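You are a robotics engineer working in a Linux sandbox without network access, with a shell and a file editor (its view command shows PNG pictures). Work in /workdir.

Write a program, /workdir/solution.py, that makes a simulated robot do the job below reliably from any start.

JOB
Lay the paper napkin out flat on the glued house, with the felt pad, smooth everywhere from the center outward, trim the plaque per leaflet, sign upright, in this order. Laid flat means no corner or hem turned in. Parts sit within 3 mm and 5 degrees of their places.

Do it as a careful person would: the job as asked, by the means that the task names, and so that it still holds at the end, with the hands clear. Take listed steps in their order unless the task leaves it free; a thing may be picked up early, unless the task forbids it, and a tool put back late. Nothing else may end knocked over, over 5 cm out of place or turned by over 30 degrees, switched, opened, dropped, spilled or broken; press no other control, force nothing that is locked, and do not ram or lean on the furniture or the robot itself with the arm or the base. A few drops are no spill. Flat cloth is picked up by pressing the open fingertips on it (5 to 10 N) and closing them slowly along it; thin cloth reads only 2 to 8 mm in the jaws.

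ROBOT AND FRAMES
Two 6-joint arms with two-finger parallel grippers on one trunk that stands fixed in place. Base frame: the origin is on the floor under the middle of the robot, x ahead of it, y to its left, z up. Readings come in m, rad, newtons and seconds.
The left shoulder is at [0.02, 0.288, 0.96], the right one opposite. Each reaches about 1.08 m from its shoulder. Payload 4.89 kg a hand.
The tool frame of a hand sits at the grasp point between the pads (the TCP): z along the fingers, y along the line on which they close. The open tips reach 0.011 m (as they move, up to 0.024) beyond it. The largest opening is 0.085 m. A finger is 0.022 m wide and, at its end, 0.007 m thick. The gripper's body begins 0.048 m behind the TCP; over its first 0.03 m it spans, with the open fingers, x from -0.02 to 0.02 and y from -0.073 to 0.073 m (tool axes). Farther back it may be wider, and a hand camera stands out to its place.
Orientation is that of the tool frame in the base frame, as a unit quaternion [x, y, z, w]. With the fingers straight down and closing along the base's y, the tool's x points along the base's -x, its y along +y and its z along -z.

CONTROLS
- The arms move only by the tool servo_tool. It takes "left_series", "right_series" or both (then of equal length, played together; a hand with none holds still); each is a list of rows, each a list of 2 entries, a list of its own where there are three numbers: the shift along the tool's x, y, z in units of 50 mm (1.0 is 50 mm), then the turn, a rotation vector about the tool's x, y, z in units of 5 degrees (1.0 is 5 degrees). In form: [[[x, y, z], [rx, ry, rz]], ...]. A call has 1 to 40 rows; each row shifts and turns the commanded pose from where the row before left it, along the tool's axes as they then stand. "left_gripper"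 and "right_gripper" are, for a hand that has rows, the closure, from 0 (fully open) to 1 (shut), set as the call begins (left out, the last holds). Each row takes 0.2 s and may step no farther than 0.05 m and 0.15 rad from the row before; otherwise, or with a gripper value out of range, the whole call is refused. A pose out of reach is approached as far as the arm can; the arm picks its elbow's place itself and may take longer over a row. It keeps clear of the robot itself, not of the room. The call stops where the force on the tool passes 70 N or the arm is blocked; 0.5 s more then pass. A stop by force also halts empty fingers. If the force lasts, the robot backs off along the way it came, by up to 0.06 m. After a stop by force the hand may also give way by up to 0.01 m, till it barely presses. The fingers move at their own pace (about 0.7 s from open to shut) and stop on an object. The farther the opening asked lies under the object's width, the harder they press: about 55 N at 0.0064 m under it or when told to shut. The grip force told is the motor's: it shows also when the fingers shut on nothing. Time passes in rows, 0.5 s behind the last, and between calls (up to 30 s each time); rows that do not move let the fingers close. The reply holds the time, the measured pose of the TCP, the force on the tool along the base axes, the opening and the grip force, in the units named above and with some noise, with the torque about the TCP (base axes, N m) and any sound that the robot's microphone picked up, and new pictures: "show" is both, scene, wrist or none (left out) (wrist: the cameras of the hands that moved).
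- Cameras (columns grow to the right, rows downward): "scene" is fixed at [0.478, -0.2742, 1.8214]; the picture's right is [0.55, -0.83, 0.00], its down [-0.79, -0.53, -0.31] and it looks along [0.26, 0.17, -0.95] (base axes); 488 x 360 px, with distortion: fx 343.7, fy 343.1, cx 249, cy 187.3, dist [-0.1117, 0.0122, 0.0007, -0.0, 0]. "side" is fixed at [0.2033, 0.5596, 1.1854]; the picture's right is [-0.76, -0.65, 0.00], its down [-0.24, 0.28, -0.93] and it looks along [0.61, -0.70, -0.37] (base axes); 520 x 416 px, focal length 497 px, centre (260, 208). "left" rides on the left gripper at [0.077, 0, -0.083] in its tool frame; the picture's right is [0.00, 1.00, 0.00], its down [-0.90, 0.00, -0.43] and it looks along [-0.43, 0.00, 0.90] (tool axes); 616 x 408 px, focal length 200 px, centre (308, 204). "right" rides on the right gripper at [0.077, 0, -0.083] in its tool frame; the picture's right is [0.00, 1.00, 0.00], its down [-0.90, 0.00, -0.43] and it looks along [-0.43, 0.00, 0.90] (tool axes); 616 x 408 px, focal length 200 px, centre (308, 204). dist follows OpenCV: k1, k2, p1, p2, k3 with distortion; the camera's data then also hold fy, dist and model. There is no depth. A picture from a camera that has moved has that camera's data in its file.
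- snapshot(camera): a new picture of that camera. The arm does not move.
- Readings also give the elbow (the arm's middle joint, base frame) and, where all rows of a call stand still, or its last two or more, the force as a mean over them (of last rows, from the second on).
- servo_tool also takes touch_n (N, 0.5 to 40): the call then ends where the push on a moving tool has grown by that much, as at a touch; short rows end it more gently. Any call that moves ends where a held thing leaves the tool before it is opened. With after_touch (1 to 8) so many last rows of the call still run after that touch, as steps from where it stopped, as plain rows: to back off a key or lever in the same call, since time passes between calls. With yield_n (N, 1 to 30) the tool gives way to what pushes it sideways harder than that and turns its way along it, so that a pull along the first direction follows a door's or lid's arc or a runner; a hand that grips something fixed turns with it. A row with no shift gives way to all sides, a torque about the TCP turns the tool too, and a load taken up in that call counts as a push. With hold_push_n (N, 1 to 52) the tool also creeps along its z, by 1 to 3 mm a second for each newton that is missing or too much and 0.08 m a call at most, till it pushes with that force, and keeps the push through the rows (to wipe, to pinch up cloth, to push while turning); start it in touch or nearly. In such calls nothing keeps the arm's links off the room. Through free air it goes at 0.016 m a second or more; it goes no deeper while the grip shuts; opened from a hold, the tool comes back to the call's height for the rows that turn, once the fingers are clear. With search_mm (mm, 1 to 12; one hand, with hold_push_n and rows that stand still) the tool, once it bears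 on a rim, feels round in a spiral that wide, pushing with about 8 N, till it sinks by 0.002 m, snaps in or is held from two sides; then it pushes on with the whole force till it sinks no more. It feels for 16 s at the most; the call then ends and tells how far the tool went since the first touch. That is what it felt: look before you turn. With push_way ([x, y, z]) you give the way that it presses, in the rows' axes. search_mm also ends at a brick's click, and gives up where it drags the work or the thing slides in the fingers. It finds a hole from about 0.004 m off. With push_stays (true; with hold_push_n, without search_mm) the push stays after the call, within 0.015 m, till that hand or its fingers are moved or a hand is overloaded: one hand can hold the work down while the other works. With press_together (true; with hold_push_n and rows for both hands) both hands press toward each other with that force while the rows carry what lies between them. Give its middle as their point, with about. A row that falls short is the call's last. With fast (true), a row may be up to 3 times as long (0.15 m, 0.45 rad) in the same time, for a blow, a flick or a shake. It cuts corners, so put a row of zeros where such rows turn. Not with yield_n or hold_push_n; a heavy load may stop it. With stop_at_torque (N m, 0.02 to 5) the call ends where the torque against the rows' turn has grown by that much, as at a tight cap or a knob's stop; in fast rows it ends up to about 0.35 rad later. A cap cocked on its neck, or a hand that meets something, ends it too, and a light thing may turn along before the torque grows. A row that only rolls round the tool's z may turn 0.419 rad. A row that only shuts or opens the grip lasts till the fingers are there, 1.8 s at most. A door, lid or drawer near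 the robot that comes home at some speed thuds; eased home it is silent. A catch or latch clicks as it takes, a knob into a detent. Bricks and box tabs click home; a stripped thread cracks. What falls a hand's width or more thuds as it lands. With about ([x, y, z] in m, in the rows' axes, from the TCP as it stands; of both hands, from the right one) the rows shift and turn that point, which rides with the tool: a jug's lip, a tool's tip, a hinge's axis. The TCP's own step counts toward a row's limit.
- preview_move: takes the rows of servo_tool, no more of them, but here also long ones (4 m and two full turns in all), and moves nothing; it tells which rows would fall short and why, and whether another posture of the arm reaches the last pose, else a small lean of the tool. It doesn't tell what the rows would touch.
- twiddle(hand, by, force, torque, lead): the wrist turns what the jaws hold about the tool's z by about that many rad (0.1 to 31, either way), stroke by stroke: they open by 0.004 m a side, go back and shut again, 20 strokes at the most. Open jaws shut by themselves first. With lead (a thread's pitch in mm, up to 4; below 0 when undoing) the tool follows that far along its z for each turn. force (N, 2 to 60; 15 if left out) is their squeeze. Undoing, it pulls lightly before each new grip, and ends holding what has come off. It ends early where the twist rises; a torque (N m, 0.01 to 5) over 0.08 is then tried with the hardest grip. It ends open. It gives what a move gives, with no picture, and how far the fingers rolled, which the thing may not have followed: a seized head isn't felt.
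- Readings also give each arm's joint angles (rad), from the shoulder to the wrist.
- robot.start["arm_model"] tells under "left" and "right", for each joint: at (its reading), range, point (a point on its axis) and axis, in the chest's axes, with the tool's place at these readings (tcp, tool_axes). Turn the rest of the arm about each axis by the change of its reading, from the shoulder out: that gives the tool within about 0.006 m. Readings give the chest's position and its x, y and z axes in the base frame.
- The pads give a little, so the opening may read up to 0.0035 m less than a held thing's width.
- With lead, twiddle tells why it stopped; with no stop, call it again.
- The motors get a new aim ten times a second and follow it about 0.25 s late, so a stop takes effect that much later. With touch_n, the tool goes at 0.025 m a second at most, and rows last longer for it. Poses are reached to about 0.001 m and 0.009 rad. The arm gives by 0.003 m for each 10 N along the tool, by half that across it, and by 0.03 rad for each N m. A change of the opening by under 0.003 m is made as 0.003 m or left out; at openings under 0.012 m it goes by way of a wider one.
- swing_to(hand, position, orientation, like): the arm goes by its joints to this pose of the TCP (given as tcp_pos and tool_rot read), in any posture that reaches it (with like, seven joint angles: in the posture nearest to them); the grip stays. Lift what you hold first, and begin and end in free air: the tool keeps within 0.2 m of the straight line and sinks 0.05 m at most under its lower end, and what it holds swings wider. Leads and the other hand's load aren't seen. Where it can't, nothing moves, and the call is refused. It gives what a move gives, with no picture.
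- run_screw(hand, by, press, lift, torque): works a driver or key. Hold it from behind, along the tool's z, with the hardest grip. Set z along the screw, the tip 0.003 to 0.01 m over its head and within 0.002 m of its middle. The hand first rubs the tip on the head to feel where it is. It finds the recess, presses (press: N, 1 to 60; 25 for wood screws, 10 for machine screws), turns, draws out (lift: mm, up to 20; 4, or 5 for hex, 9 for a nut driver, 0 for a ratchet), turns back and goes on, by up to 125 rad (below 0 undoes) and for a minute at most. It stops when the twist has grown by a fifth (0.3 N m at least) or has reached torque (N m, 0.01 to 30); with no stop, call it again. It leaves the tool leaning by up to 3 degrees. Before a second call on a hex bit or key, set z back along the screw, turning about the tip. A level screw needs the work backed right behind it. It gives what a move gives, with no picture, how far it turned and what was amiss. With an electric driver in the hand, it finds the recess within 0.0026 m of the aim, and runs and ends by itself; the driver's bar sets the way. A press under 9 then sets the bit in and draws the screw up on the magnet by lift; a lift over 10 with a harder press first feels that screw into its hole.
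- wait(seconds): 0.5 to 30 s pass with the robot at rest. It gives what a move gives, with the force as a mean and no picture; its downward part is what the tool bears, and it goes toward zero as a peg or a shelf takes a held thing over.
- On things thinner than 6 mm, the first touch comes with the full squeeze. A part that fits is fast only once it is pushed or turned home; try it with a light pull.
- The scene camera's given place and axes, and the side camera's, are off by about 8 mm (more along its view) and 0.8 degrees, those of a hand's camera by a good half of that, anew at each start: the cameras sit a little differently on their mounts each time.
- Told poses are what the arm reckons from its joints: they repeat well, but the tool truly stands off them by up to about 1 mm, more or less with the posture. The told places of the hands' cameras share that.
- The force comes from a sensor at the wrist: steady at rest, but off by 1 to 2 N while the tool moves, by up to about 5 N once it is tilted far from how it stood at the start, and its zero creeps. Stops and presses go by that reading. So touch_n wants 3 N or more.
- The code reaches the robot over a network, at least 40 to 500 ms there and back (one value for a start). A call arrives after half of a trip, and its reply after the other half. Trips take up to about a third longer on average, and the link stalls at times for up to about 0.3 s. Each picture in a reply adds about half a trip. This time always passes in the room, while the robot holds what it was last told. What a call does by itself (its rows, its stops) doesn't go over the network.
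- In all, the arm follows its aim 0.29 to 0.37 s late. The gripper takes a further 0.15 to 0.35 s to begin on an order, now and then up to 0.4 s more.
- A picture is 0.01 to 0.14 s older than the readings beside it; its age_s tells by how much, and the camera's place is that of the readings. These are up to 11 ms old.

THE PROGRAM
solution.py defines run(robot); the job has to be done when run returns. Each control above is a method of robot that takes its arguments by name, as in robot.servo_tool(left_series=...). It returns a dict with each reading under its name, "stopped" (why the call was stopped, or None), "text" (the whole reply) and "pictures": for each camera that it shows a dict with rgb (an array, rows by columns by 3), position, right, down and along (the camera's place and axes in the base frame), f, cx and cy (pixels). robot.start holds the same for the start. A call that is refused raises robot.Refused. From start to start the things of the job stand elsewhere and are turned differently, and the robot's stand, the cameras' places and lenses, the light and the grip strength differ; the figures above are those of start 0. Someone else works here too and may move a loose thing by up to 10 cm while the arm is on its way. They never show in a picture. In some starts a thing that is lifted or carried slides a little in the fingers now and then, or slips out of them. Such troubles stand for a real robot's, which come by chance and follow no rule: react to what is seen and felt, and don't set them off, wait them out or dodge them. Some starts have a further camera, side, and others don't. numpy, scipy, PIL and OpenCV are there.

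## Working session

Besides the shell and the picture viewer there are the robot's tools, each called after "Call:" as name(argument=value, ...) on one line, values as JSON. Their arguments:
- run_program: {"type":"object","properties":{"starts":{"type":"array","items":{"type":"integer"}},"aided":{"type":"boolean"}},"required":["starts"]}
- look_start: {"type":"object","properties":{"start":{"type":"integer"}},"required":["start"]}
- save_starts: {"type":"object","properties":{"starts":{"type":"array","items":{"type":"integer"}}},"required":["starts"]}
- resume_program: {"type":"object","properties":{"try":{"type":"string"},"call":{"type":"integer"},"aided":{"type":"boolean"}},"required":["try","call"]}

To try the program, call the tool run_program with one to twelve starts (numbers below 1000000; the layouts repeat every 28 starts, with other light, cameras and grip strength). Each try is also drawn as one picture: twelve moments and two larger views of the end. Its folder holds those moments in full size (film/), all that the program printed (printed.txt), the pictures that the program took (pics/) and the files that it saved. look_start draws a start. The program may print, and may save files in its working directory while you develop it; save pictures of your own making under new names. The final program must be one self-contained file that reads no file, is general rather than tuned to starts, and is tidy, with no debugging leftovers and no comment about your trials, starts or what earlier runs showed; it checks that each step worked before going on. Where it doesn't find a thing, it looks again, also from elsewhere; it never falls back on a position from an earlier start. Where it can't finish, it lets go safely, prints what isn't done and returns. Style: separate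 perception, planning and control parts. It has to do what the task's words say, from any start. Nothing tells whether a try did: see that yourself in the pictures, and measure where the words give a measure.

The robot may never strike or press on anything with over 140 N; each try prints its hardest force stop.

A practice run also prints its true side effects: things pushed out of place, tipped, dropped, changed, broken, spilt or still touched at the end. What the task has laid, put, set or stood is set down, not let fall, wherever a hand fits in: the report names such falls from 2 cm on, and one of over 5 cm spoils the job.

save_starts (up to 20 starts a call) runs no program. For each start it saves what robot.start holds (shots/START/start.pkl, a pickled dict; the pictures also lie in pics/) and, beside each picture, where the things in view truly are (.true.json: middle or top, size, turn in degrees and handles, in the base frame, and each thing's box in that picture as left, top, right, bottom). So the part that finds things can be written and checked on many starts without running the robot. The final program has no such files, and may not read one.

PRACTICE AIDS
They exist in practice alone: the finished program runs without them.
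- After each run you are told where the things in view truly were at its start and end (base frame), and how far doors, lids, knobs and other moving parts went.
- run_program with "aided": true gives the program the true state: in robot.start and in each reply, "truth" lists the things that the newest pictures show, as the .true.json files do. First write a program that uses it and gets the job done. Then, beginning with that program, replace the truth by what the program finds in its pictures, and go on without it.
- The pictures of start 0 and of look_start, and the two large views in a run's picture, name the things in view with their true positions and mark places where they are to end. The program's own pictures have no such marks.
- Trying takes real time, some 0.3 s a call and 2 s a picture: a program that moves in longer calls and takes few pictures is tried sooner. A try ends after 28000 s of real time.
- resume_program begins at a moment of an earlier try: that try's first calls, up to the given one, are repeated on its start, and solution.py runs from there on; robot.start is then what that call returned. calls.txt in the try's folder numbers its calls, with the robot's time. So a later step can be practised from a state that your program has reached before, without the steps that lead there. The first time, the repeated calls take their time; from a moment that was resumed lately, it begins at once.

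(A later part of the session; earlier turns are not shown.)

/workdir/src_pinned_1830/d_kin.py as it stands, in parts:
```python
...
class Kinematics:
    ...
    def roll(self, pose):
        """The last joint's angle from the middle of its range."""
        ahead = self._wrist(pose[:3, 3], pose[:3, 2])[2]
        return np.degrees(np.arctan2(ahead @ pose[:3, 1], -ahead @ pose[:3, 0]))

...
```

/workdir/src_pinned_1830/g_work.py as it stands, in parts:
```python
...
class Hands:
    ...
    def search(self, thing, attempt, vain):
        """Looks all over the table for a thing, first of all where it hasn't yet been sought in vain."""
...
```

Call:
run_program(starts=[257,275,236,255,269,274,256,252,237,258,268,253], aided=true)

```text
start 257: the program ran to its end; ended at 567 s after 341 calls; force stops 0; side effects: none; picture: runs/111_start257/film.png
truly, at the start (base frame, m): paper napkin middle [0.732, 0.222, 0.741], its own corners [[0.664, 0.276, 0.74], [0.664, 0.168, 0.74], [0.772, 0.168, 0.74], [0.773, 0.276, 0.741]], 100% lying open; glued house top [0.753, 0.012, 0.778], turned -92.0 degrees; felt pad middle [0.85, 0.346, 0.759], turned 143.0 degrees; plaque middle [0.765, 0.012, 0.759], turned -92.0 degrees; roof slat middle [0.633, -0.208, 0.756], turned -87.0 degrees; roof slat middle [0.778, -0.456, 0.756], turned -169.0 degrees; chimney middle [0.709, -0.346, 0.755], turned -44.0 degrees; flat tree middle [0.773, -0.193, 0.753], turned -178.0 degrees; flat tree middle [0.883, -0.365, 0.753], turned 95.0 degrees; star middle [0.885, -0.197, 0.75], turned -171.0 degrees; snowflake disc middle [0.726, 0.334, 0.75], turned 167.0 degrees; noel sign middle [0.692, -0.2, 0.75], turned -87.0 degrees; gold tree middle [0.677, 0.407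, 0.772], turned 180.0 degrees; tiny house middle [0.677, 0.475, 0.773], turned -84.0 degrees; favor base middle [0.675, 0.58, 0.753], turned -90.0 degrees
truly, at the end (base frame, m): paper napkin middle [0.75, 0.013, 0.779], its own corners [[0.683, 0.066, 0.78], [0.69, -0.034, 0.78], [0.786, -0.038, 0.78], [0.785, 0.053, 0.783]], 93% lying open; glued house top [0.753, 0.012, 0.778], turned -92.0 degrees; felt pad middle [0.756, 0.025, 0.817], turned 177.0 degrees; plaque middle [0.765, 0.012, 0.759], turned -92.0 degrees; roof slat middle [0.633, -0.208, 0.756], turned -87.0 degrees; roof slat middle [0.778, -0.456, 0.756], turned -169.0 degrees; chimney middle [0.709, -0.346, 0.755], turned -44.0 degrees; flat tree middle [0.773, -0.193, 0.753], turned -178.0 degrees; flat tree middle [0.883, -0.365, 0.753], turned 95.0 degrees; star middle [0.885, -0.197, 0.75], turned -171.0 degrees; snowflake disc middle [0.726, 0.334, 0.75], turned 167.0 degrees; noel sign middle [0.692, -0.2, 0.75], turned -87.0 degrees; leaflet middle [1.11, -0.057, 0.873], turned -77.0 degrees; gold tree middle [0.677, 0.407, 0.772], turned 180.0 degrees

start 275: the program ran to its end; ended at 572 s after 327 calls; force stops 0; side effects: none; picture: runs/111_start275/film.png
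truly, at the start (base frame, m): paper napkin middle [0.732, 0.222, 0.741], its own corners [[0.664, 0.276, 0.74], [0.664, 0.168, 0.74], [0.772, 0.168, 0.74], [0.772, 0.276, 0.741]], 100% lying open; glued house top [0.788, -0.004, 0.778], turned -85.0 degrees; felt pad middle [0.89, 0.229, 0.759], turned -131.0 degrees; plaque middle [0.8, -0.003, 0.759], turned -85.0 degrees; roof slat middle [0.643, -0.23, 0.756], turned -97.0 degrees; roof slat middle [0.793, -0.442, 0.756], turned -64.0 degrees; chimney middle [0.906, -0.271, 0.755], turned -162.0 degrees; flat tree middle [0.77, -0.236, 0.753], turned -174.0 degrees; flat tree middle [0.656, -0.351, 0.753], turned -1.0 degrees; star middle [0.775, -0.326, 0.75], turned 69.0 degrees; snowflake disc middle [0.717, 0.314, 0.75], turned 142.0 degrees; noel sign middle [0.703, -0.24, 0.75], turned -85.0 degrees; gold tree middle [0.677, 0.407, 0.772], turned -180.0 degrees; tiny house middle [0.677, 0.475, 0.773], turned -84.0 degrees
truly, at the end (base frame, m): paper napkin middle [0.784, -0.003, 0.779], its own corners [[0.712, 0.044, 0.78], [0.727, -0.06, 0.778], [0.829, -0.048, 0.784], [0.815, 0.039, 0.784]], 95% lying open; glued house top [0.788, -0.004, 0.778], turned -85.0 degrees; felt pad middle [0.79, 0.011, 0.817], turned -177.0 degrees; plaque middle [0.8, -0.003, 0.759], turned -85.0 degrees; roof slat middle [0.643, -0.23, 0.756], turned -97.0 degrees; roof slat middle [0.793, -0.442, 0.756], turned -64.0 degrees; chimney middle [0.906, -0.271, 0.755], turned -162.0 degrees; flat tree middle [0.77, -0.236, 0.753], turned -174.0 degrees; flat tree middle [0.656, -0.351, 0.753], turned -1.0 degrees; star middle [0.775, -0.326, 0.75], turned 69.0 degrees; snowflake disc middle [0.717, 0.314, 0.75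], turned 142.0 degrees; noel sign middle [0.703, -0.24, 0.75], turned -85.0 degrees; leaflet middle [1.093, -0.01, 0.873], turned -90.0 degrees; gold tree middle [0.677, 0.407, 0.772], turned -180.0 degrees

start 236: the program ran to its end; ended at 498 s after 305 calls; force stops 0; side effects: none; picture: runs/111_start236/film.png
truly, at the start (base frame, m): paper napkin middle [0.732, 0.222, 0.741], its own corners [[0.664, 0.276, 0.74], [0.664, 0.168, 0.74], [0.772, 0.168, 0.74], [0.773, 0.276, 0.741]], 100% lying open; glued house top [0.784, 0.006, 0.778], turned -94.0 degrees; felt pad middle [0.86, 0.344, 0.759], turned -152.0 degrees; plaque middle [0.796, 0.005, 0.759], turned -94.0 degrees; roof slat middle [0.81, -0.454, 0.756], turned 177.0 degrees; roof slat middle [0.698, -0.431, 0.756], turned 95.0 degrees; chimney middle [0.915, -0.203, 0.755], turned -41.0 degrees; flat tree middle [0.936, -0.328, 0.753], turned -157.0 degrees; flat tree middle [0.789, -0.246, 0.753], turned -139.0 degrees; star middle [0.613, -0.229, 0.75], turned 132.0 degrees; snowflake disc middle [0.738, 0.309, 0.75], turned 162.0 degrees; noel sign middle [0.705, -0.218, 0.75], turned 101.0 degrees; gold tree middle [0.677, 0.407, 0.772], turned 180.0 degrees
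truly, at the end (base frame, m): paper napkin middle [0.78, 0.006, 0.779], its own corners [[0.715, 0.063, 0.783], [0.712, -0.044, 0.779], [0.817, -0.046, 0.78], [0.819, 0.048, 0.782]], 100% lying open; glued house top [0.784, 0.006, 0.778], turned -94.0 degrees; felt pad middle [0.786, 0.019, 0.818], turned 176.0 degrees; plaque middle [0.796, 0.005, 0.759], turned -94.0 degrees; roof slat middle [0.81, -0.454, 0.756], turned 177.0 degrees; roof slat middle [0.698, -0.431, 0.756], turned 95.0 degrees; chimney middle [0.915, -0.203, 0.755], turned -41.0 degrees; flat tree middle [0.936, -0.328, 0.753], turned -157.0 degrees; flat tree middle [0.789, -0.246, 0.753], turned -139.0 degrees; star middle [0.613, -0.229, 0.75], turned 132.0 degrees; snowflake disc middle [0.738, 0.309, 0.75], turned 162.0 degrees; noel sign middle [0.705, -0.218, 0.75], turned 101.0 degrees; leaflet middle [1.114, 0.114, 0.873], turned -99.0 degrees; gold tree middle [0.677, 0.407, 0.772], turned 180.0 degrees

start 255: the program ran to its end; ended at 543 s after 312 calls; force stops 0; side effects: none; picture: runs/111_start255/film.png
truly, at the start (base frame, m): paper napkin middle [0.732, 0.222, 0.741], its own corners [[0.664, 0.276, 0.74], [0.664, 0.168, 0.74], [0.772, 0.168, 0.74], [0.773, 0.276, 0.741]], 100% lying open; glued house top [0.765, 0.014, 0.778], turned -89.0 degrees; felt pad middle [0.902, 0.368, 0.759], turned 14.0 degrees; plaque middle [0.777, 0.014, 0.759], turned -89.0 degrees; roof slat middle [0.832, -0.328, 0.756], turned 160.0 degrees; roof slat middle [0.716, -0.399, 0.756], turned -58.0 degrees; chimney middle [0.67, -0.194, 0.755], turned 4.0 degrees; flat tree middle [0.771, -0.221, 0.753], turned -179.0 degrees; flat tree middle [0.929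, -0.195, 0.753], turned -35.0 degrees; star middle [0.84, -0.427, 0.75], turned 75.0 degrees; snowflake disc middle [0.64, 0.355, 0.75], turned 94.0 degrees; noel sign middle [0.682, -0.489, 0.75], turned 178.0 degrees
truly, at the end (base frame, m): paper napkin middle [0.762, 0.015, 0.779], its own corners [[0.694, 0.068, 0.785], [0.696, -0.038, 0.781], [0.799, -0.035, 0.78], [0.798, 0.059, 0.782]], 98% lying open; glued house top [0.765, 0.014, 0.778], turned -89.0 degrees; felt pad middle [0.767, 0.027, 0.817], turned 1.0 degrees; plaque middle [0.777, 0.014, 0.759], turned -89.0 degrees; roof slat middle [0.832, -0.328, 0.756], turned 160.0 degrees; roof slat middle [0.716, -0.399, 0.756], turned -58.0 degrees; chimney middle [0.67, -0.194, 0.755], turned 4.0 degrees; flat tree middle [0.771, -0.221, 0.753], turned -179.0 degrees; flat tree middle [0.929, -0.195, 0.753], turned -35.0 degrees; star middle [0.84, -0.427, 0.75], turned 75.0 degrees; snowflake disc middle [0.64, 0.355, 0.75], turned 94.0 degrees; noel sign middle [0.682, -0.489, 0.75], turned 178.0 degrees; leaflet middle [1.149, -0.119, 0.873], turned -89.0 degrees; gold tree middle [0.677, 0.407, 0.772], turned 180.0 degrees

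start 269: the program ran to its end; ended at 520 s after 320 calls; force stops 0; side effects: none; picture: runs/111_start269/film.png
truly, at the start (base frame, m): paper napkin middle [0.732, 0.172, 0.741], its own corners [[0.664, 0.226, 0.74], [0.664, 0.118, 0.74], [0.772, 0.118, 0.74], [0.773, 0.226, 0.741]], 100% lying open; glued house top [0.756, -0.033, 0.778], turned -86.0 degrees; felt pad middle [0.832, 0.247, 0.759], turned 36.0 degrees; plaque middle [0.768, -0.032, 0.759], turned -86.0 degrees; roof slat middle [0.713, -0.252, 0.756], turned -112.0 degrees; roof slat middle [0.732, -0.51, 0.756], turned 154.0 degrees; chimney middle [0.661, -0.409, 0.755], turned -56.0 degrees; flat tree middle [0.819, -0.255, 0.753], turned -63.0 degrees; flat tree middle [0.751, -0.405, 0.753], turned 14.0 degrees; star middle [0.901, -0.395, 0.75], turned 70.0 degrees; snowflake disc middle [0.756, 0.26, 0.75], turned -127.0 degrees; noel sign middle [0.91, -0.255, 0.75], turned -100.0 degrees; gold tree middle [0.677, 0.357, 0.772], turned 180.0 degrees; tiny house middle [0.677, 0.425, 0.773], turned -84.0 degrees
truly, at the end (base frame, m): paper napkin middle [0.753, -0.034, 0.779], its own corners [[0.682, 0.016, 0.778], [0.691, -0.092, 0.778], [0.796, -0.082, 0.778], [0.787, 0.012, 0.785]], 100% lying open; glued house top [0.756, -0.033, 0.778], turned -86.0 degrees; felt pad middle [0.757, -0.022, 0.817], turned 2.0 degrees; plaque middle [0.768, -0.032, 0.759], turned -86.0 degrees; roof slat middle [0.713, -0.252, 0.756], turned -112.0 degrees; roof slat middle [0.732, -0.51, 0.756], turned 154.0 degrees; chimney middle [0.661, -0.409, 0.755], turned -56.0 degrees; flat tree middle [0.819, -0.255, 0.753], turned -63.0 degrees; flat tree middle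 [0.751, -0.405, 0.753], turned 14.0 degrees; star middle [0.901, -0.395, 0.75], turned 70.0 degrees; snowflake disc middle [0.756, 0.26, 0.75], turned -127.0 degrees; noel sign middle [0.91, -0.255, 0.75], turned -100.0 degrees; leaflet middle [1.109, 0.065, 0.873], turned -102.0 degrees; gold tree middle [0.677, 0.357, 0.772], turned 180.0 degrees

start 274: the program ran to its end; ended at 551 s after 305 calls; force stops 0; side effects: none; picture: runs/111_start274/film.png
truly, at the start (base frame, m): paper napkin middle [0.732, 0.222, 0.741], its own corners [[0.664, 0.276, 0.74], [0.664, 0.168, 0.74], [0.772, 0.168, 0.74], [0.773, 0.276, 0.741]], 100% lying open; glued house top [0.768, 0.007, 0.778], turned -90.0 degrees; felt pad middle [0.633, 0.206, 0.759], turned 104.0 degrees; plaque middle [0.78, 0.007, 0.759], turned -90.0 degrees; roof slat middle [0.829, -0.394, 0.756], turned 14.0 degrees; roof slat middle [0.801, -0.245, 0.756], turned -89.0 degrees; chimney middle [0.892, -0.322, 0.755], turned 110.0 degrees; flat tree middle [0.904, -0.197, 0.753], turned 147.0 degrees; flat tree middle [0.666, -0.453, 0.753], turned -109.0 degrees; star middle [0.813, -0.469, 0.75], turned -57.0 degrees; snowflake disc middle [0.698, 0.324, 0.75], turned -5.0 degrees; noel sign middle [0.708, -0.195, 0.75], turned 175.0 degrees; gold tree middle [0.677, 0.407, 0.772], turned 180.0 degrees
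truly, at the end (base frame, m): paper napkin middle [0.763, 0.008, 0.779], its own corners [[0.696, 0.063, 0.78], [0.696, -0.045, 0.778], [0.799, -0.043, 0.782], [0.801, 0.054, 0.778]], 99% lying open; glued house top [0.768, 0.008, 0.778], turned -90.0 degrees; felt pad middle [0.769, 0.02, 0.818], turned -179.0 degrees; plaque middle [0.78, 0.008, 0.759], turned -90.0 degrees; roof slat middle [0.829, -0.394, 0.756], turned 14.0 degrees; roof slat middle [0.801, -0.245, 0.756], turned -89.0 degrees; chimney middle [0.892, -0.322, 0.755], turned 110.0 degrees; flat tree middle [0.904, -0.197, 0.753], turned 147.0 degrees; flat tree middle [0.666, -0.453, 0.753], turned -109.0 degrees; star middle [0.813, -0.469, 0.75], turned -57.0 degrees; snowflake disc middle [0.698, 0.324, 0.75], turned -5.0 degrees; noel sign middle [0.708, -0.195, 0.75], turned 175.0 degrees; leaflet middle [1.119, -0.137, 0.873], turned -108.0 degrees; gold tree middle [0.677, 0.407, 0.772], turned 180.0 degrees

start 256: the program ran to its end; ended at 481 s after 312 calls; force stops 0; side effects: none; picture: runs/111_start256/film.png
truly, at the start (base frame, m): paper napkin middle [0.732, 0.222, 0.741], its own corners [[0.664, 0.276, 0.74], [0.664, 0.168, 0.74], [0.772, 0.168, 0.74], [0.773, 0.276, 0.741]], 100% lying open; glued house top [0.797, -0.001, 0.778], turned -91.0 degrees; felt pad middle [0.797, 0.327, 0.759], turned 149.0 degrees; plaque middle [0.809, -0.002, 0.759], turned -91.0 degrees; roof slat middle [0.644, -0.235, 0.756], turned 111.0 degrees; roof slat middle [0.805, -0.454, 0.756], turned -83.0 degrees; chimney middle [0.682, -0.473, 0.755], turned 59.0 degrees; flat tree middle [0.928, -0.213, 0.753], turned -66.0 degrees; flat tree middle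 [0.891, -0.331, 0.753], turned 125.0 degrees; star middle [0.693, -0.367, 0.75], turned -150.0 degrees; snowflake disc middle [0.664, 0.339, 0.75], turned -132.0 degrees; noel sign middle [0.749, -0.261, 0.75], turned -117.0 degrees; gold tree middle [0.677, 0.407, 0.772], turned 180.0 degrees; tiny house middle [0.677, 0.475, 0.773], turned -84.0 degrees; white tray middle [0.84, 0.525, 0.751], turned -90.0 degrees; favor base middle [0.675, 0.58, 0.753], turned -90.0 degrees
truly, at the end (base frame, m): paper napkin middle [0.794, -0.001, 0.779], its own corners [[0.727, 0.052, 0.782], [0.728, -0.052, 0.784], [0.834, -0.05, 0.778], [0.831, 0.039, 0.783]], 93% lying open; glued house top [0.797, -0.001, 0.778], turned -91.0 degrees; felt pad middle [0.799, 0.013, 0.818], turned 179.0 degrees; plaque middle [0.809, -0.002, 0.759], turned -91.0 degrees; roof slat middle [0.644, -0.235, 0.756], turned 111.0 degrees; roof slat middle [0.805, -0.454, 0.756], turned -83.0 degrees; chimney middle [0.682, -0.473, 0.755], turned 59.0 degrees; flat tree middle [0.928, -0.213, 0.753], turned -66.0 degrees; flat tree middle [0.891, -0.331, 0.753], turned 125.0 degrees; star middle [0.693, -0.367, 0.75], turned -150.0 degrees; snowflake disc middle [0.664, 0.339, 0.75], turned -132.0 degrees; noel sign middle [0.749, -0.261, 0.75], turned -117.0 degrees; leaflet middle [1.139, 0.065, 0.873], turned -103.0 degrees; gold tree middle [0.677, 0.407, 0.772], turned 180.0 degrees

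start 252: the program ran to its end; ended at 609 s after 308 calls; force stops 0; side effects: none; picture: runs/111_start252/film.png
truly, at the start (base frame, m): paper napkin middle [0.732, 0.122, 0.741], its own corners [[0.664, 0.176, 0.74], [0.664, 0.068, 0.74], [0.772, 0.068, 0.74], [0.772, 0.176, 0.741]], 100% lying open; glued house top [0.809, -0.078, 0.778], turned -92.0 degrees; felt pad middle [0.817, 0.26, 0.759], turned 142.0 degrees; plaque middle [0.821, -0.078, 0.759], turned -92.0 degrees; roof slat middle [0.624, -0.313, 0.756], turned -74.0 degrees; roof slat middle [0.675, -0.582, 0.756], turned -158.0 degrees; chimney middle [0.959, -0.334, 0.755], turned -16.0 degrees; flat tree middle [0.78, -0.322, 0.753], turned -85.0 degrees; flat tree middle [0.745, -0.435, 0.753], turned 5.0 degrees; star middle [0.889, -0.495, 0.75], turned -143.0 degrees; snowflake disc middle [0.628, 0.052, 0.75], turned 174.0 degrees; noel sign middle [0.696, -0.305, 0.75], turned 103.0 degrees
truly, at the end (base frame, m): paper napkin middle [0.779, -0.077, 0.78], its own corners [[0.714, -0.021, 0.778], [0.714, -0.129, 0.781], [0.812, -0.128, 0.784], [0.817, -0.035, 0.781]], 95% lying open; glued house top [0.78, -0.078, 0.778], turned -92.0 degrees; felt pad middle [0.784, -0.065, 0.817], turned 177.0 degrees; plaque middle [0.792, -0.079, 0.759], turned -92.0 degrees; roof slat middle [0.624, -0.313, 0.756], turned -74.0 degrees; roof slat middle [0.675, -0.582, 0.756], turned -158.0 degrees; chimney middle [0.959, -0.334, 0.755], turned -16.0 degrees; flat tree middle [0.78, -0.322, 0.753], turned -85.0 degrees; flat tree middle [0.745, -0.435, 0.753], turned 5.0 degrees; star middle [0.889, -0.495, 0.75], turned -143.0 degrees; snowflake disc middle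 [0.628, 0.052, 0.75], turned 174.0 degrees; noel sign middle [0.696, -0.305, 0.75], turned 103.0 degrees; leaflet middle [1.157, -0.02, 0.873], turned -96.0 degrees; gold tree middle [0.677, 0.307, 0.772], turned -180.0 degrees

start 237: the program ran to its end; ended at 578 s after 306 calls; force stops 0; side effects: none; picture: runs/111_start237/film.png
truly, at the start (base frame, m): paper napkin middle [0.732, 0.222, 0.741], its own corners [[0.664, 0.276, 0.74], [0.664, 0.168, 0.74], [0.772, 0.168, 0.74], [0.773, 0.276, 0.741]], 100% lying open; glued house top [0.77, 0.013, 0.778], turned -86.0 degrees; felt pad middle [0.667, 0.341, 0.759], turned -82.0 degrees; plaque middle [0.782, 0.014, 0.759], turned -86.0 degrees; roof slat middle [0.64, -0.252, 0.756], turned -80.0 degrees; roof slat middle [0.925, -0.352, 0.756], turned 154.0 degrees; chimney middle [0.799, -0.353, 0.755], turned 78.0 degrees; flat tree middle [0.794, -0.225, 0.753], turned -169.0 degrees; flat tree middle [0.677, -0.484, 0.753], turned -99.0 degrees; star middle [0.909, -0.27, 0.75], turned -108.0 degrees; snowflake disc middle [0.623, 0.239, 0.75], turned 60.0 degrees; noel sign middle [0.708, -0.252, 0.75], turned -97.0 degrees; gold tree middle [0.677, 0.407, 0.772], turned 180.0 degrees; tiny house middle [0.677, 0.475, 0.773], turned -84.0 degrees
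truly, at the end (base frame, m): paper napkin middle [0.767, 0.012, 0.779], its own corners [[0.696, 0.062, 0.782], [0.705, -0.046, 0.778], [0.807, -0.037, 0.779], [0.801, 0.056, 0.784]], 100% lying open; glued house top [0.77, 0.013, 0.778], turned -86.0 degrees; felt pad middle [0.77, 0.025, 0.817], turned 4.0 degrees; plaque middle [0.782, 0.014, 0.759], turned -86.0 degrees; roof slat middle [0.64, -0.252, 0.756], turned -80.0 degrees; roof slat middle [0.925, -0.352, 0.756], turned 154.0 degrees; chimney middle [0.799, -0.353, 0.755], turned 78.0 degrees; flat tree middle [0.794, -0.225, 0.753], turned -169.0 degrees; flat tree middle [0.677, -0.484, 0.753], turned -99.0 degrees; star middle [0.909, -0.27, 0.75], turned -108.0 degrees; snowflake disc middle [0.623, 0.239, 0.75], turned 60.0 degrees; noel sign middle [0.708, -0.252, 0.75], turned -97.0 degrees; leaflet middle [1.121, 0.027, 0.873], turned -74.0 degrees; gold tree middle [0.677, 0.407, 0.772], turned 180.0 degrees

start 258: the program crashed; ended at 225 s after 101 calls; force stops 1, the hardest at 70 N; side effects: none; picture: runs/111_start258/film.png
truly, at the start (base frame, m): paper napkin middle [0.732, 0.222, 0.741], its own corners [[0.664, 0.276, 0.74], [0.664, 0.168, 0.74], [0.772, 0.168, 0.74], [0.773, 0.276, 0.741]], 100% lying open; glued house top [0.78, 0.021, 0.778], turned -91.0 degrees; felt pad middle [0.873, 0.216, 0.759], turned 81.0 degrees; plaque middle [0.792, 0.02, 0.759], turned -91.0 degrees; roof slat middle [0.711, -0.258, 0.756], turned -85.0 degrees; roof slat middle [0.683, -0.412, 0.756], turned -92.0 degrees; chimney middle [0.835, -0.45, 0.755], turned -145.0 degrees; flat tree middle [0.815, -0.188, 0.753], turned 85.0 degrees; flat tree middle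 [0.627, -0.365, 0.753], turned 178.0 degrees; star middle [0.993, -0.17, 0.75], turned 5.0 degrees; snowflake disc middle [0.816, 0.322, 0.75], turned 162.0 degrees; noel sign middle [0.932, -0.369, 0.75], turned -169.0 degrees; gold tree middle [0.677, 0.407, 0.772], turned 180.0 degrees; tiny house middle [0.677, 0.475, 0.773], turned -84.0 degrees
truly, at the end (base frame, m): paper napkin middle [0.777, 0.021, 0.78], its own corners [[0.709, 0.075, 0.778], [0.711, -0.033, 0.779], [0.815, -0.028, 0.785], [0.818, 0.073, 0.78]], 100% lying open; glued house top [0.78, 0.021, 0.778], turned -91.0 degrees; felt pad middle [0.965, 0.224, 0.759], turned 72.0 degrees; plaque middle [0.792, 0.02, 0.759], turned -91.0 degrees; roof slat middle [0.711, -0.258, 0.756], turned -85.0 degrees; roof slat middle [0.683, -0.412, 0.756], turned -92.0 degrees; chimney middle [0.835, -0.45, 0.755], turned -145.0 degrees; flat tree middle [0.815, -0.188, 0.753], turned 85.0 degrees; flat tree middle [0.627, -0.365, 0.753], turned 178.0 degrees; star middle [0.993, -0.17, 0.75], turned 5.0 degrees; snowflake disc middle [0.816, 0.322, 0.75], turned 162.0 degrees; noel sign middle [0.932, -0.369, 0.75], turned -169.0 degrees; leaflet middle [1.101, 0.11, 0.873], turned -98.0 degrees; white tray middle [0.84, 0.525, 0.751], turned -90.0 degrees; gold tree middle [0.677, 0.407, 0.772], turned 180.0 degrees; tiny house middle [0.677, 0.475, 0.773], turned -84.0 degrees
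Traceback (most recent call last):
  File "solution.py", line 2664, in run
    try: _run(Spy(robot))
         ~~~~^^^^^^^^^^^^
  File "solution.py", line 2600, in run
    side='left'; arm=H.fetch(p.pad,p.plan.aims(side)); H.hover(arm,partial(p.hand_at,arm,p.plan.CENTRE))
                     ~~~~~~~^^^^^^^^^^^^^^^^^^^^^^^^^
  File "solution.py", line 2026, in fetch
    if ease > TIGHT and self.drag_free(thing, ease - 3):
                        ~~~~~~~~~~~~~~^^^^^^^^^^^^^^^^^
  File "solution.py", line 2070, in drag_free
    self.slide(self.alone(side), (start, end), opening, 4)
    ~~~~~~~~~~^^^^^^^^^^^^^^^^^^^^^^^^^^^^^^^^^^^^^^^^^^^^
  File "solution.py", line 2172, in slide
    arm.press_along(force, arm.rows_to(goal, 0.005, turn=0.05) + [STILL])
    ~~~~~~~~~~~~~~~^^^^^^^^^^^^^^^^^^^^^^^^^^^^^^^^^^^^^^^^^^^^^^^^^^^^^^
  File "solution.py", line 1784, in press_along
    self.play(rows, hold_push_n=force, push_way=list(-self.pose[2, :3]), **options)
    ~~~~~~~~~^^^^^^^^^^^^^^^^^^^^^^^^^^^^^^^^^^^^^^^^^^^^^^^^^^^^^^^^^^^^^^^^^^^^^^
  File "solution.py", line 1731, in play
    raise Blocked(f"the {self.side} arm was stopped: {stopped}")
<run_path>.Blocked: the left arm was stopped: stopped in row 18 (left hand): the force on the tool passed its limit at 70 N (the readings are from after the stop); the commanded pose is now the measured one

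start 268: the program crashed; ended at 541 s after 309 calls; force stops 0; side effects: ply is still touched; picture: runs/111_start268/film.png
truly, at the start (base frame, m): paper napkin middle [0.732, 0.222, 0.741], its own corners [[0.664, 0.276, 0.74], [0.664, 0.168, 0.74], [0.772, 0.168, 0.74], [0.773, 0.276, 0.741]], 100% lying open; glued house top [0.78, 0.024, 0.778], turned -90.0 degrees; felt pad middle [0.78, 0.349, 0.759], turned 2.0 degrees; plaque middle [0.792, 0.024, 0.759], turned -90.0 degrees; roof slat middle [0.626, -0.185, 0.756], turned 91.0 degrees; roof slat middle [0.639, -0.345, 0.756], turned -80.0 degrees; chimney middle [0.706, -0.467, 0.755], turned 84.0 degrees; flat tree middle [0.841, -0.239, 0.753], turned -54.0 degrees; flat tree middle [0.84, -0.392, 0.753], turned -154.0 degrees; star middle [0.718, -0.298, 0.75], turned 171.0 degrees; snowflake disc middle [0.647, 0.344, 0.75], turned 54.0 degrees; noel sign middle [0.69, -0.205, 0.75], turned -65.0 degrees; gold tree middle [0.677, 0.407, 0.772], turned 180.0 degrees; tiny house middle [0.677, 0.475, 0.773], turned -84.0 degrees
truly, at the end (base frame, m): paper napkin middle [0.781, 0.016, 0.78], its own corners [[0.728, 0.064, 0.794], [0.723, -0.023, 0.801], [0.817, -0.011, 0.779], [0.814, 0.041, 0.781]], 68% lying open; glued house top [0.78, 0.024, 0.778], turned -90.0 degrees; felt pad middle [0.781, 0.024, 0.798], turned -7.0 degrees; plaque middle [0.792, 0.024, 0.759], turned -90.0 degrees; roof slat middle [0.626, -0.185, 0.756], turned 91.0 degrees; roof slat middle [0.639, -0.345, 0.756], turned -80.0 degrees; chimney middle [0.706, -0.467, 0.755], turned 84.0 degrees; flat tree middle [0.841, -0.239, 0.753], turned -54.0 degrees; flat tree middle [0.84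, -0.392, 0.753], turned -154.0 degrees; star middle [0.718, -0.298, 0.75], turned 171.0 degrees; snowflake disc middle [0.647, 0.344, 0.75], turned 54.0 degrees; noel sign middle [0.69, -0.205, 0.75], turned -65.0 degrees; leaflet middle [1.072, -0.092, 0.873], turned -98.0 degrees; gold tree middle [0.677, 0.407, 0.772], turned 180.0 degrees
Traceback (most recent call last):
  File "solution.py", line 2664, in run
    try: _run(Spy(robot))
         ~~~~^^^^^^^^^^^^
  File "solution.py", line 2611, in run
    arm.press_along(RUB,arm.rows_to(goal,v)); f=feel(arm,goal); arm.rise(15*MM)
    ~~~~~~~~~~~~~~~^^^^^^^^^^^^^^^^^^^^^^^^^
  File "solution.py", line 1784, in press_along
    self.play(rows, hold_push_n=force, push_way=list(-self.pose[2, :3]), **options)
    ~~~~~~~~~^^^^^^^^^^^^^^^^^^^^^^^^^^^^^^^^^^^^^^^^^^^^^^^^^^^^^^^^^^^^^^^^^^^^^^
  File "solution.py", line 1727, in play
    raise Slipped(f"the {self.grasp.thing.shape.name} slipped from the {self.side} hand")
<run_path>.Slipped: the felt pad slipped from the left hand

start 253: the program ran to its end; ended at 571 s after 308 calls; force stops 0; side effects: none; picture: runs/111_start253/film.png
truly, at the start (base frame, m): paper napkin middle [0.732, 0.222, 0.741], its own corners [[0.664, 0.276, 0.74], [0.664, 0.168, 0.74], [0.772, 0.168, 0.74], [0.773, 0.276, 0.741]], 100% lying open; glued house top [0.793, -0.001, 0.778], turned -95.0 degrees; felt pad middle [0.857, 0.266, 0.759], turned -132.0 degrees; plaque middle [0.805, -0.002, 0.759], turned -95.0 degrees; roof slat middle [0.87, -0.259, 0.756], turned 80.0 degrees; roof slat middle [0.719, -0.481, 0.756], turned 167.0 degrees; chimney middle [0.642, -0.357, 0.755], turned -8.0 degrees; flat tree middle [0.774, -0.243, 0.753],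 turned -72.0 degrees; flat tree middle [0.731, -0.349, 0.753], turned 28.0 degrees; star middle [0.673, -0.212, 0.75], turned -96.0 degrees; snowflake disc middle [0.72, 0.314, 0.75], turned -100.0 degrees; noel sign middle [0.952, -0.396, 0.75], turned 171.0 degrees; gold tree middle [0.677, 0.407, 0.772], turned 180.0 degrees; tiny house middle [0.677, 0.475, 0.773], turned -84.0 degrees
truly, at the end (base frame, m): paper napkin middle [0.788, 0.0, 0.779], its own corners [[0.724, 0.058, 0.778], [0.719, -0.05, 0.778], [0.824, -0.052, 0.784], [0.826, 0.037, 0.782]], 96% lying open; glued house top [0.793, -0.001, 0.778], turned -95.0 degrees; felt pad middle [0.795, 0.014, 0.818], turned 175.0 degrees; plaque middle [0.805, -0.002, 0.759], turned -95.0 degrees; roof slat middle [0.87, -0.259, 0.756], turned 80.0 degrees; roof slat middle [0.719, -0.481, 0.756], turned 167.0 degrees; chimney middle [0.642, -0.357, 0.755], turned -8.0 degrees; flat tree middle [0.774, -0.243, 0.753], turned -72.0 degrees; flat tree middle [0.731, -0.349, 0.753], turned 28.0 degrees; star middle [0.673, -0.212, 0.75], turned -96.0 degrees; snowflake disc middle [0.72, 0.314, 0.75], turned -100.0 degrees; noel sign middle [0.952, -0.396, 0.75], turned 171.0 degrees; leaflet middle [1.096, -0.116, 0.873], turned -86.0 degrees; gold tree middle [0.677, 0.407, 0.772], turned 180.0 degrees
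```

```bash
cd /workdir; cat > dev/t58.py <<'E'
import glob,re,sys,ast,numpy as np
for d in sorted(glob.glob('/workdir/runs/%s_*'%sys.argv[1])):
    L=open(d+'/notes.txt').read().split('\n'); v=[l.split('VARIANT')[1].split()[0] for l in L if 'VARIANT' in l]; out=[]
    for l in L:
        m=re.search(r' S (\S+).*?(\(\[\[.*\))',l)
        if m:
            C,o=ast.literal_eval(m.group(2)); C=np.array(C); per=np.linalg.norm(C[:,:2]-np.roll(C[:,:2],1,0),axis=1).sum()-432
            out.append((m.group(1),per,o,C[:,2].max()))
    print(d[-3:],v,' '.join('%s%d/%d'%((t+':') if i==0 or out[i-1][0]!=t else '',p,o*100) for i,(t,p,o,z) in enumerate(out)))
E
python3 dev/t58.py 111
```

```text
236 ['True'] laid:-11/100 patted:-10/100 pinned:-10/100 0.022:-10/100 -13/100 -13/100 -19/100 -18/100 -17/100 -20/100 -19/100 0.07:-20/100 -20/100 -20/100 -19/100 -19/100 -19/99 -19/99 -21/99 off:-21/100
237 ['False'] laid:-15/100 patted:-11/100 pinned:-11/100 0.07:-14/100 -17/100 -17/100 -18/100 -18/100 -18/100 -20/100 -21/100 0.022:-21/100 -22/100 -22/100 -23/100 -23/100 -23/100 -24/100 -24/100 off:-23/100
252 ['False'] laid:-12/100 patted:-5/100 pinned:-13/100 0.07:-13/100 -20/100 -19/100 -26/97 -20/97 -20/97 -24/97 0.022:-25/97 -29/95 -26/96 -25/95 -26/95 -26/95 -26/95 off:-29/95
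253 ['False'] laid:-10/100 patted:-13/100 pinned:-12/100 0.07:-12/100 -16/100 -14/100 -20/99 -18/99 -19/99 -22/99 -26/97 0.022:-24/97 -22/97 -24/97 -24/97 -26/96 -26/96 -25/97 -25/97 off:-25/96
255 ['True'] laid:-8/100 patted:-12/100 pinned:-13/100 0.022:-14/100 -18/100 -18/100 -19/99 -19/100 -20/100 -20/100 -23/97 0.07:-23/97 -23/97 -23/97 -23/97 -24/97 -23/97 -23/97 -25/97 off:-24/98
256 ['False'] laid:-9/100 patted:-9/100 pinned:-9/100 0.07:-9/100 -11/100 -12/100 -31/96 -24/97 -24/97 -23/97 -28/94 0.022:-26/94 -28/94 -26/94 -27/94 -27/94 -27/94 -28/93 -29/93 off:-28/93
257 ['True'] laid:-12/100 patted:-11/100 pinned:-29/97 0.022:-29/97 -36/95 -34/96 -40/92 -40/93 -41/93 -39/93 -40/93 0.07:-41/93 -41/93 -40/93 -39/93 -39/93 -39/93 -41/93 -40/93 off:-40/93
258 ['False'] 
268 ['False'] laid:-9/100 patted:-5/100 pinned:-5/100 0.07:-6/100 -8/100 -8/100 -23/100 -21/100 -23/100 -27/100 -28/100 0.022:-27/100 -29/100 -29/100 -28/100 -31/100 -30/100 -31/100
269 ['True'] laid:-13/100 patted:-20/100 pinned:-20/100 0.022:-20/100 -21/100 -17/100 -22/100 -19/100 -18/100 -19/100 -19/100 0.07:-19/100 -19/100 -19/100 -19/100 -19/100 -19/100 -19/100 -19/100 off:-19/100
274 ['True'] laid:-11/100 patted:-13/100 pinned:-13/100 0.022:-14/100 -18/100 -17/100 -17/100 -17/100 -18/100 -17/100 -19/100 0.07:-18/100 -19/100 -18/100 -19/100 -19/100 -19/99 -19/99 -18/99 off:-18/99
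275 ['True'] laid:-9/100 patted:-18/100 pinned:-17/100 0.022:-19/100 -21/100 -22/99 -35/95 -31/95 -31/95 -31/94 -30/95 0.07:-31/95 -32/95 -32/95 -32/95 -31/95 -31/95 -31/95 -32/95 off:-32/95
```

```bash
cd /workdir; tail -12 runs/111_start258/notes.txt | cut -c1-200; tail -6 runs/111_start268/notes.txt | cut -c1-220; for s in 256 275 236; do echo $s; grep ' S ' runs/111_start$s/notes.txt | head -11 | sed -E 's/^ *[0-9]+ p[0-9]+ S //; s/\] \[[^|]*\|/]/' | cut -c1-130; done; grep -n "def persist" -A 22 src/g_work.py; grep -n "def drag_free" -A 22 src/g_work.py; grep -n "def slide" -B 14 -A 16 src/g_work.py; grep -n "def drag" -A 42 src/e_plan.py
```

```text
 149 p21 PRINT 0.65 flaw 0.69 (-1.3 1.3 0.0 | 0.0 0.0 1.0)
 152 p22 again felt pad [('0.72 t0', '[-0.8 1.1 0.0 yaw0.6 tilt0]')]
 154 p23 again felt pad [('0.74 t0', '[-0.2 1.4 0.0 yaw0.7 tilt0]')]
 154 p23 DRAG felt pad left [-3.6  7.1  0. ]
 168 p23 fingers -0.1 [-0.2 -0.4  1.3] rot0.3 F[-1.1  0.1  4.3] 
 171 p23 slide [ 0.4 -0.6  1.7] rot0.4 F[-1.  -1.9  4.1] 
 180 p24 again felt pad [('0.83 t0', '[-0.5 1.8 0.0 yaw-0.2 tilt0]'), ('0.64 t90', '[-17.3 7.5 13.5 yaw-0.3 tilt0]')]
 205 p27 again felt pad [('0.75 t0', '[-0.5 1.9 0.0 yaw-0.1 tilt0]'), ('0.53 t90', '[22.8 -7.1 13.5 yaw-0.7 tilt0]')]
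 205 p27 upset 0.83 0.88 [-0.4 1.8 0.0 yaw0.4 tilt0] [-0.0 1.3 -1.3 yaw0.3 tilt0] 0 0
 205 p27 DRAG felt pad left [-7.1 14.3  0. ]
 220 p27 fingers -0.2 [0.4 0.2 1.6] rot0.1 F[-1.4  0.5  4.1] 
 225 p27 STOP stopped in row 18 (left hand): the force on the tool passed its limit at 70 N (the readings are from after the stop); the commanded pose is now the measured one
 474 p27 S 0.022 [-43.  -41.3] [ 0.1 -0.7 -0.2] rot0.1 F[ 1.6 -1.5  3.1]  | ([[-50, -82, 5], [48, -75, 21], [53, 27, 9], [-44, 23, 6]], 1.0)
 484 p27 S 0.022 [-43.  18.] [ 0.1 -0.   0. ] rot0.7 F[-1.2 -2.7  3.9]  | ([[-50, -82, 5], [48, -75, 21], [53, 27, 8], [-44, 23, 5]], 1.0)
 495 p27 S 0.022 [-43. -71.] [ 0.5 -0.9 -0.2] rot0.2 F[ 2.6 -1.7  3.2]  | ([[-50, -83, 4], [48, -75, 21], [53, 27, 8], [-44, 23, 6]], 1.0)
 505 p27 S 0.022 [-28.7  34. ] [-0.4 -1.   0. ] rot0.3 F[-2.  -1.4  3.3]  | ([[-50, -82, 6], [48, -74, 21], [53, 27, 8], [-43, 23, 6]], 1.0)
 516 p27 S 0.022 [-14.3 -71. ] [ 0.  -0.3 -0.1] rot0.4 F[ 1.8 -1.7  3. ]  | ([[-50, -82, 6], [48, -75, 21], [53, 27, 9], [-43, 23, 6]], 1.0)
 526 p27 S 0.022 [-14.3  50. ] [-0.4 -0.5  0.2] rot0.2 F[-2.  -1.2  3.7]  | ([[-50, -82, 6], [48, -75, 21], [53, 27, 9], [-43, 22, 6]], 1.0)
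256
laid ([[-54, -84, 0], [54, -81, 0], [48, 24, 8], [-52, 25, 8]], 1.0)
patted ([[-54, -84, 0], [54, -81, 0], [50, 24, 0], [-51, 24, 12]], 1.0)
pinned ([[-54, -84, 0], [54, -81, 0], [50, 24, 2], [-51, 24, 12]], 1.0)
0.07 [-43.  -11.7] ([[-54, -84, 0], [54, -81, 0], [50, 24, 2], [-51, 24, 11]], 1.0)
0.07 [-43.  -41.3] ([[-54, -84, 2], [54, -81, 0], [50, 24, 1], [-50, 23, 14]], 1.0)
0.07 [-43.  18.] ([[-54, -84, 2], [54, -80, 0], [50, 24, 1], [-50, 23, 12]], 1.0)
0.07 [-43. -71.] ([[-53, -83, 5], [50, -79, 11], [50, 24, 1], [-43, 18, 16]], 0.96)
0.07 [-28.7  34. ] ([[-53, -83, 5], [50, -79, 11], [50, 24, 1], [-47, 21, 10]], 0.97)
0.07 [-14.3 -71. ] ([[-53, -83, 5], [50, -79, 11], [50, 24, 1], [-47, 21, 10]], 0.97)
0.07 [-14.3  50. ] ([[-53, -83, 5], [51, -79, 11], [50, 24, 2], [-46, 22, 7]], 0.97)
0.07 [-8.8 66. ] ([[-53, -83, 6], [51, -79, 10], [49, 25, 1], [-42, 21, 7]], 0.94)
275
laid ([[-54, -84, 8], [53, -82, 0], [48, 25, 6], [-51, 25, 13]], 1.0)
patted ([[-55, -85, 6], [53, -82, 0], [48, 25, 3], [-45, 20, 9]], 1.0)
pinned ([[-55, -85, 6], [53, -82, 0], [48, 26, 3], [-45, 20, 9]], 1.0)
0.022 [-43.  -11.7] ([[-55, -85, 5], [53, -81, 0], [48, 26, 3], [-43, 20, 7]], 1.0)
0.022 [-43.  -41.3] ([[-55, -85, 4], [53, -81, 2], [48, 26, 3], [-42, 19, 7]], 1.0)
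0.022 [-43.  18.] ([[-55, -85, 5], [53, -77, 0], [48, 25, 5], [-44, 21, 10]], 0.99)
0.022 [-43. -71.] ([[-55, -83, 0], [52, -77, 0], [48, 25, 5], [-38, 16, 13]], 0.95)
0.022 [-28.7  34. ] ([[-54, -84, 7], [52, -76, 1], [48, 25, 5], [-41, 19, 8]], 0.95)
0.022 [-14.3 -71. ] ([[-54, -84, 6], [51, -77, 1], [48, 25, 5], [-41, 19, 8]], 0.95)
0.022 [-14.3  50. ] ([[-54, -84, 7], [51, -77, 2], [48, 25, 5], [-41, 19, 7]], 0.94)
0.022 [-10.5  66. ] ([[-54, -84, 6], [51, -77, 1], [48, 25, 5], [-41, 20, 6]], 0.95)
236
laid ([[-53, -84, 0], [55, -80, 0], [49, 21, 10], [-53, 25, 0]], 1.0)
patted ([[-53, -85, 3], [55, -80, 0], [50, 25, 1], [-51, 22, 10]], 1.0)
pinned ([[-53, -85, 3], [55, -80, 3], [50, 25, 1], [-51, 22, 10]], 1.0)
0.022 [-43.  -11.7] ([[-53, -85, 2], [55, -80, 4], [50, 25, 1], [-51, 22, 9]], 1.0)
0.022 [-43.  -41.3] ([[-53, -85, 1], [55, -80, 4], [50, 25, 1], [-49, 21, 9]], 1.0)
0.022 [-43.  18.] ([[-53, -85, 2], [55, -80, 4], [49, 25, 2], [-50, 21, 8]], 1.0)
0.022 [-43. -71.] ([[-53, -85, 3], [55, -80, 4], [49, 25, 2], [-46, 19, 9]], 1.0)
0.022 [-28.7  34. ] ([[-52, -85, 6], [55, -80, 4], [49, 25, 2], [-47, 20, 8]], 1.0)
0.022 [-14.3 -71. ] ([[-52, -85, 3], [55, -80, 4], [50, 25, 2], [-47, 20, 8]], 1.0)
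0.022 [-14.3  50. ] ([[-52, -85, 3], [55, -80, 4], [49, 25, 2], [-45, 20, 5]], 1.0)
0.022 [-9.2 66. ] ([[-52, -85, 3], [55, -80, 4], [50, 25, 2], [-45, 20, 4]], 1.0)
209:    def persist(self, step, *arguments):
210-        """Does a step, and takes it up again when a thing slips."""
211-        for _ in range(8):
212-            try:
213-                return step(*arguments)
214-            except Slipped as mishap:
215-                print(f"{mishap}; trying again")
216-                note("SLIP", mishap)
217-                self.mind_losses()
218-        raise Trouble("things keep slipping")
219-
220-    def mind_losses(self):
221-        """Notes where a thing has fallen from a hand, and brings that hand clear of it."""
222-        for arm in self.arms.values():
223-            if arm.grasp and not arm.holds:
224-                thing, pose = arm.grasp.thing, arm.load[0][1]
225-                thing.pose = upright(*pose[:2, 3], self.bench.floor_at(pose[:3, 3]), yaw_of(pose))
226-                thing.upset = True
227-                self.let_go(arm, arm.grasp)
228-
229-    def fetch(self, thing, aims):
230-        """The arm that has a thing in a grasp that suits one of the aims, after stopovers if need be."""
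231-        for _ in range(12):
278:    def drag_free(self, thing, limit=np.inf):
279-        """Slides a hemmed-in thing with the fingertips on top of it; tells whether there was a way."""
280-        plan = self.planner.drag(thing, limit)
281-        if plan:
282-            side, (start, end), opening = plan
283-            note("DRAG", thing.shape.name, side, (end - start)[:3, 3] / MM)
284-            self.slide(self.alone(side), (start, end), opening, 4)
285-            thing.origin = thing.pose if thing.origin is None else thing.origin
286-            thing.pose, thing.misses, thing.upset = shifted(thing.pose, (end - start)[:3, 3]), 0, True
287-            thing.tried.append(end)
288-        return bool(plan)
289-
290-    def stand_up(self, thing, aims):
291-        """Lifts a toppled thing and passes it to the other hand, which sets it down upright."""
292-        plan = self.planner.handover(thing, self.planner.liftings(thing))
293-        if not plan:
294-            self.drag_free(thing)
295-        elif self.take(plan[0]):
296-            first = plan[0]
297-            giver, taker = self.arms[first.side], self.arms[other_hand(first.side)]
298-            self.meet(*plan)
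299-            if is_upside_down(*giver.load[0], taker.look(), giver.pose):
300-                taker.move(backed(taker.pose, STANDOFF))
367-            self.check_hold(arm)
368-            arm.feel_to(raised(aim.pose @ grasp.tool, 6 * MM), 6, 0.025)
369-            if distance(arm.pose, aim.pose @ grasp.tool) < 16 * MM:
370-                break
371-            arm.rise(HOVER)
372-            aims = [other for other in aims if distance(other.pose, aim.pose) > 30 * MM]
373-        arm.feel_to(raised(aim.pose @ grasp.tool, -10 * MM), 4)
374-        grasp.thing.pose, grasp.thing.upset = aim.pose, tilt_of(aim.pose) > 1
375-        self.let_go(arm, grasp)
376-
377-    def put_aside(self, arm, aims=()):
378-        """Sets the thing in hand on the table, where it can be taken again for one of the aims."""
379-        self.set_down(arm, self.planner.places_aside(arm.grasp, aims))
380-
381:    def slide(self, arm, poses, opening, force):
382-        """Moves a thing under two fingertips that go through some poses."""
383-        self.lay_fingers(arm, poses[0], opening, force)
384-        for pose in poses[1:]:
385-            goal = raised(pose, arm.pose[2, 3] - pose[2, 3])
386-            arm.press_along(force, arm.rows_to(goal, 0.005, turn=0.05) + [STILL])
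387-            note("slide", feel(arm, pose))
388-        arm.rise(HOVER, 0.05)
389-
390-    def lay_fingers(self, arm, pose, opening, force, **options):
391-        """Presses the spread fingertips on a thing. The sensor's zero shifts with the hand's tilt."""
392-        self.travel(arm, raised(pose, HOVER), opening, 0.15)
393-        arm.move(raised(pose, 7 * MM), 0.05, within=1 * MM)
394-        arm.play([STILL] * 3)
395-        zero = arm.reading("ft_force")[2]
396-        if not arm.feel_to(raised(pose, -10 * MM), 3):
397-            raise Trouble("the fingertips meet nothing")
382:    def drag(self, thing, limit):
383-        """A hand, its two poses and its opening that slide a thing to where it is easier to take, or None."""
384-        low, high = np.percentile(transform(thing.rest, thing.shape.corners), (0, 100), axis=0)
385-        size = high - low
386-        body = thing.pose @ inverse(thing.rest) @ pose_of(low + size / 2)
387-        along, top = heading(body[:3, size[:2].argmax()]), transform(body, size / 2 * UP)
388-        others = np.vstack([self.bench.tops(but=thing), self.bench.clutter])
389-        others = at_height(others[others[:, 2] > top[2] - size[2] + 4 * MM, :2], body[2, 3])
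390-        core, opening, best = np.array([[2 * MM - size / 2, size / 2 - 2 * MM]]), size.max() / 3, None
391-        for bearing in along + np.arange(0, 360, 45):
392-            effort = 0.0
393-            for shift in np.cumsum([8] * 3 + [16] * 8)[:, None] * MM * upright(yaw=bearing)[:3, 0]:
394-                effort += 0.3 + 8 * (gaps(core, shifted(body, shift), others).min() < 0)
395-                inland = np.linalg.norm(self.bench.inland - (top + shift)[:2], axis=1).min() < 35 * MM
396-                if effort > min(limit, 20) or not inland:
397-                    break
398-                side, poses = self.drag_poses(top, shift, along, opening)
399-                if side and not thing.has_tried(poses[1]):
400-                    remoteness = np.linalg.norm(top + shift - self.kinematics[side].shoulder)
401-                    no_grasp = 30 + 100 * max(remoteness - 0.9, 0)
402-                    with thing.supposed(shifted(thing.pose, shift)):
403-                        cost = effort + self.ease(thing, min(limit - effort, no_grasp))
404-                    if cost < limit - 0.01:
405-                        limit, best = cost, (side, poses, opening)
406-        return best
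407-
408:    def drag_poses(self, top, shift, along, opening):
409-        """A hand, if any, and its poses at both ends of a shift with its fingertips spread in a direction."""
410-        for lean, side, yaw in itertools.product((0, 12, 24), HANDS[::1 if top[1] > 0 else -1], (90, -90)):
411-            arm = self.kinematics[side]
412-            axes = leaning(top - arm.shoulder, lean) @ hand_down(along + yaw)
413-            tips = tip_reach(opening) * axes[:, 2] - abs(axes[2, :2]) @ (11 * MM, opening / 2) * UP
414-            poses = [pose_of(spot - tips, axes) for spot in (top, top + shift)]
415-            if all(arm.reaches(raised(pose, HOVER), 1 * MM) and self.wrist_is_clear(side, pose)
416-                   for pose in poses):
417-                return side, poses
418-        return None, None
419-
420-    def route(self, side, start, goal, opening, grasp=None):
421-        """Poses that lead up, across and down, no higher than is needed to keep clear."""
422-        arm = self.kinematics[side]
423-        points = np.vstack([self.bench.tops(side, grasp and grasp.thing), self.bench.clutter])
424-        bodies = [(hand_boxes(opening), np.eye(4))]
425-        if grasp:
426-            corners = grasp.thing.shape.corners
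427-            load = np.array([[corners.min(0) * (1 - UP), corners.max(0) + 0.1 * UP]])
428-            bodies.append((load, inverse(grasp.tool)))
429-        count = int(distance(start, goal) / 0.012 + abs(arm.roll(goal) - arm.roll(start)) / 8) + 2
430-        best = (-np.inf, [goal])
431-        for height in min(start[2, 3], goal[2, 3]) + np.arange(0, 0.2, 0.015):
432-            up, over = (raised(end, max(height - end[2, 3], 0)) for end in (start, goal))
433-            if min(arm.spare_reach(up), arm.spare_reach(over)) < -4 * MM:
434-                break
435-            gap = min(gaps(boxes, arm.between(up, over, share) @ place, points).min()
436-                      for share in np.linspace(0, 1, count) for boxes, place in bodies)
437-            if gap > best[0] + 1 * MM:
438-                best = (gap, [up, over, goal])
439-            if gap > 12 * MM:
440-                break
441-        return best[1]
442-
443-    def way_in(self, place):
444-        """A pose on the plaque just beside a place that keeps a part off its neighbours as it comes down."""
445-        rims = np.vstack([transform(pose, other.top) for other, pose in self.bench.assembly[1:]])
446-        rims = transform(inverse(place.pose), rims)[:, :2]
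447-        rims = rims[outline_distance(place.shape.outline, rims) < 12 * MM]
448-
449-        def room(shift):
450-            apart = outline_distance(place.shape.outline, rims - shift @ place.pose[:2, :2])
```

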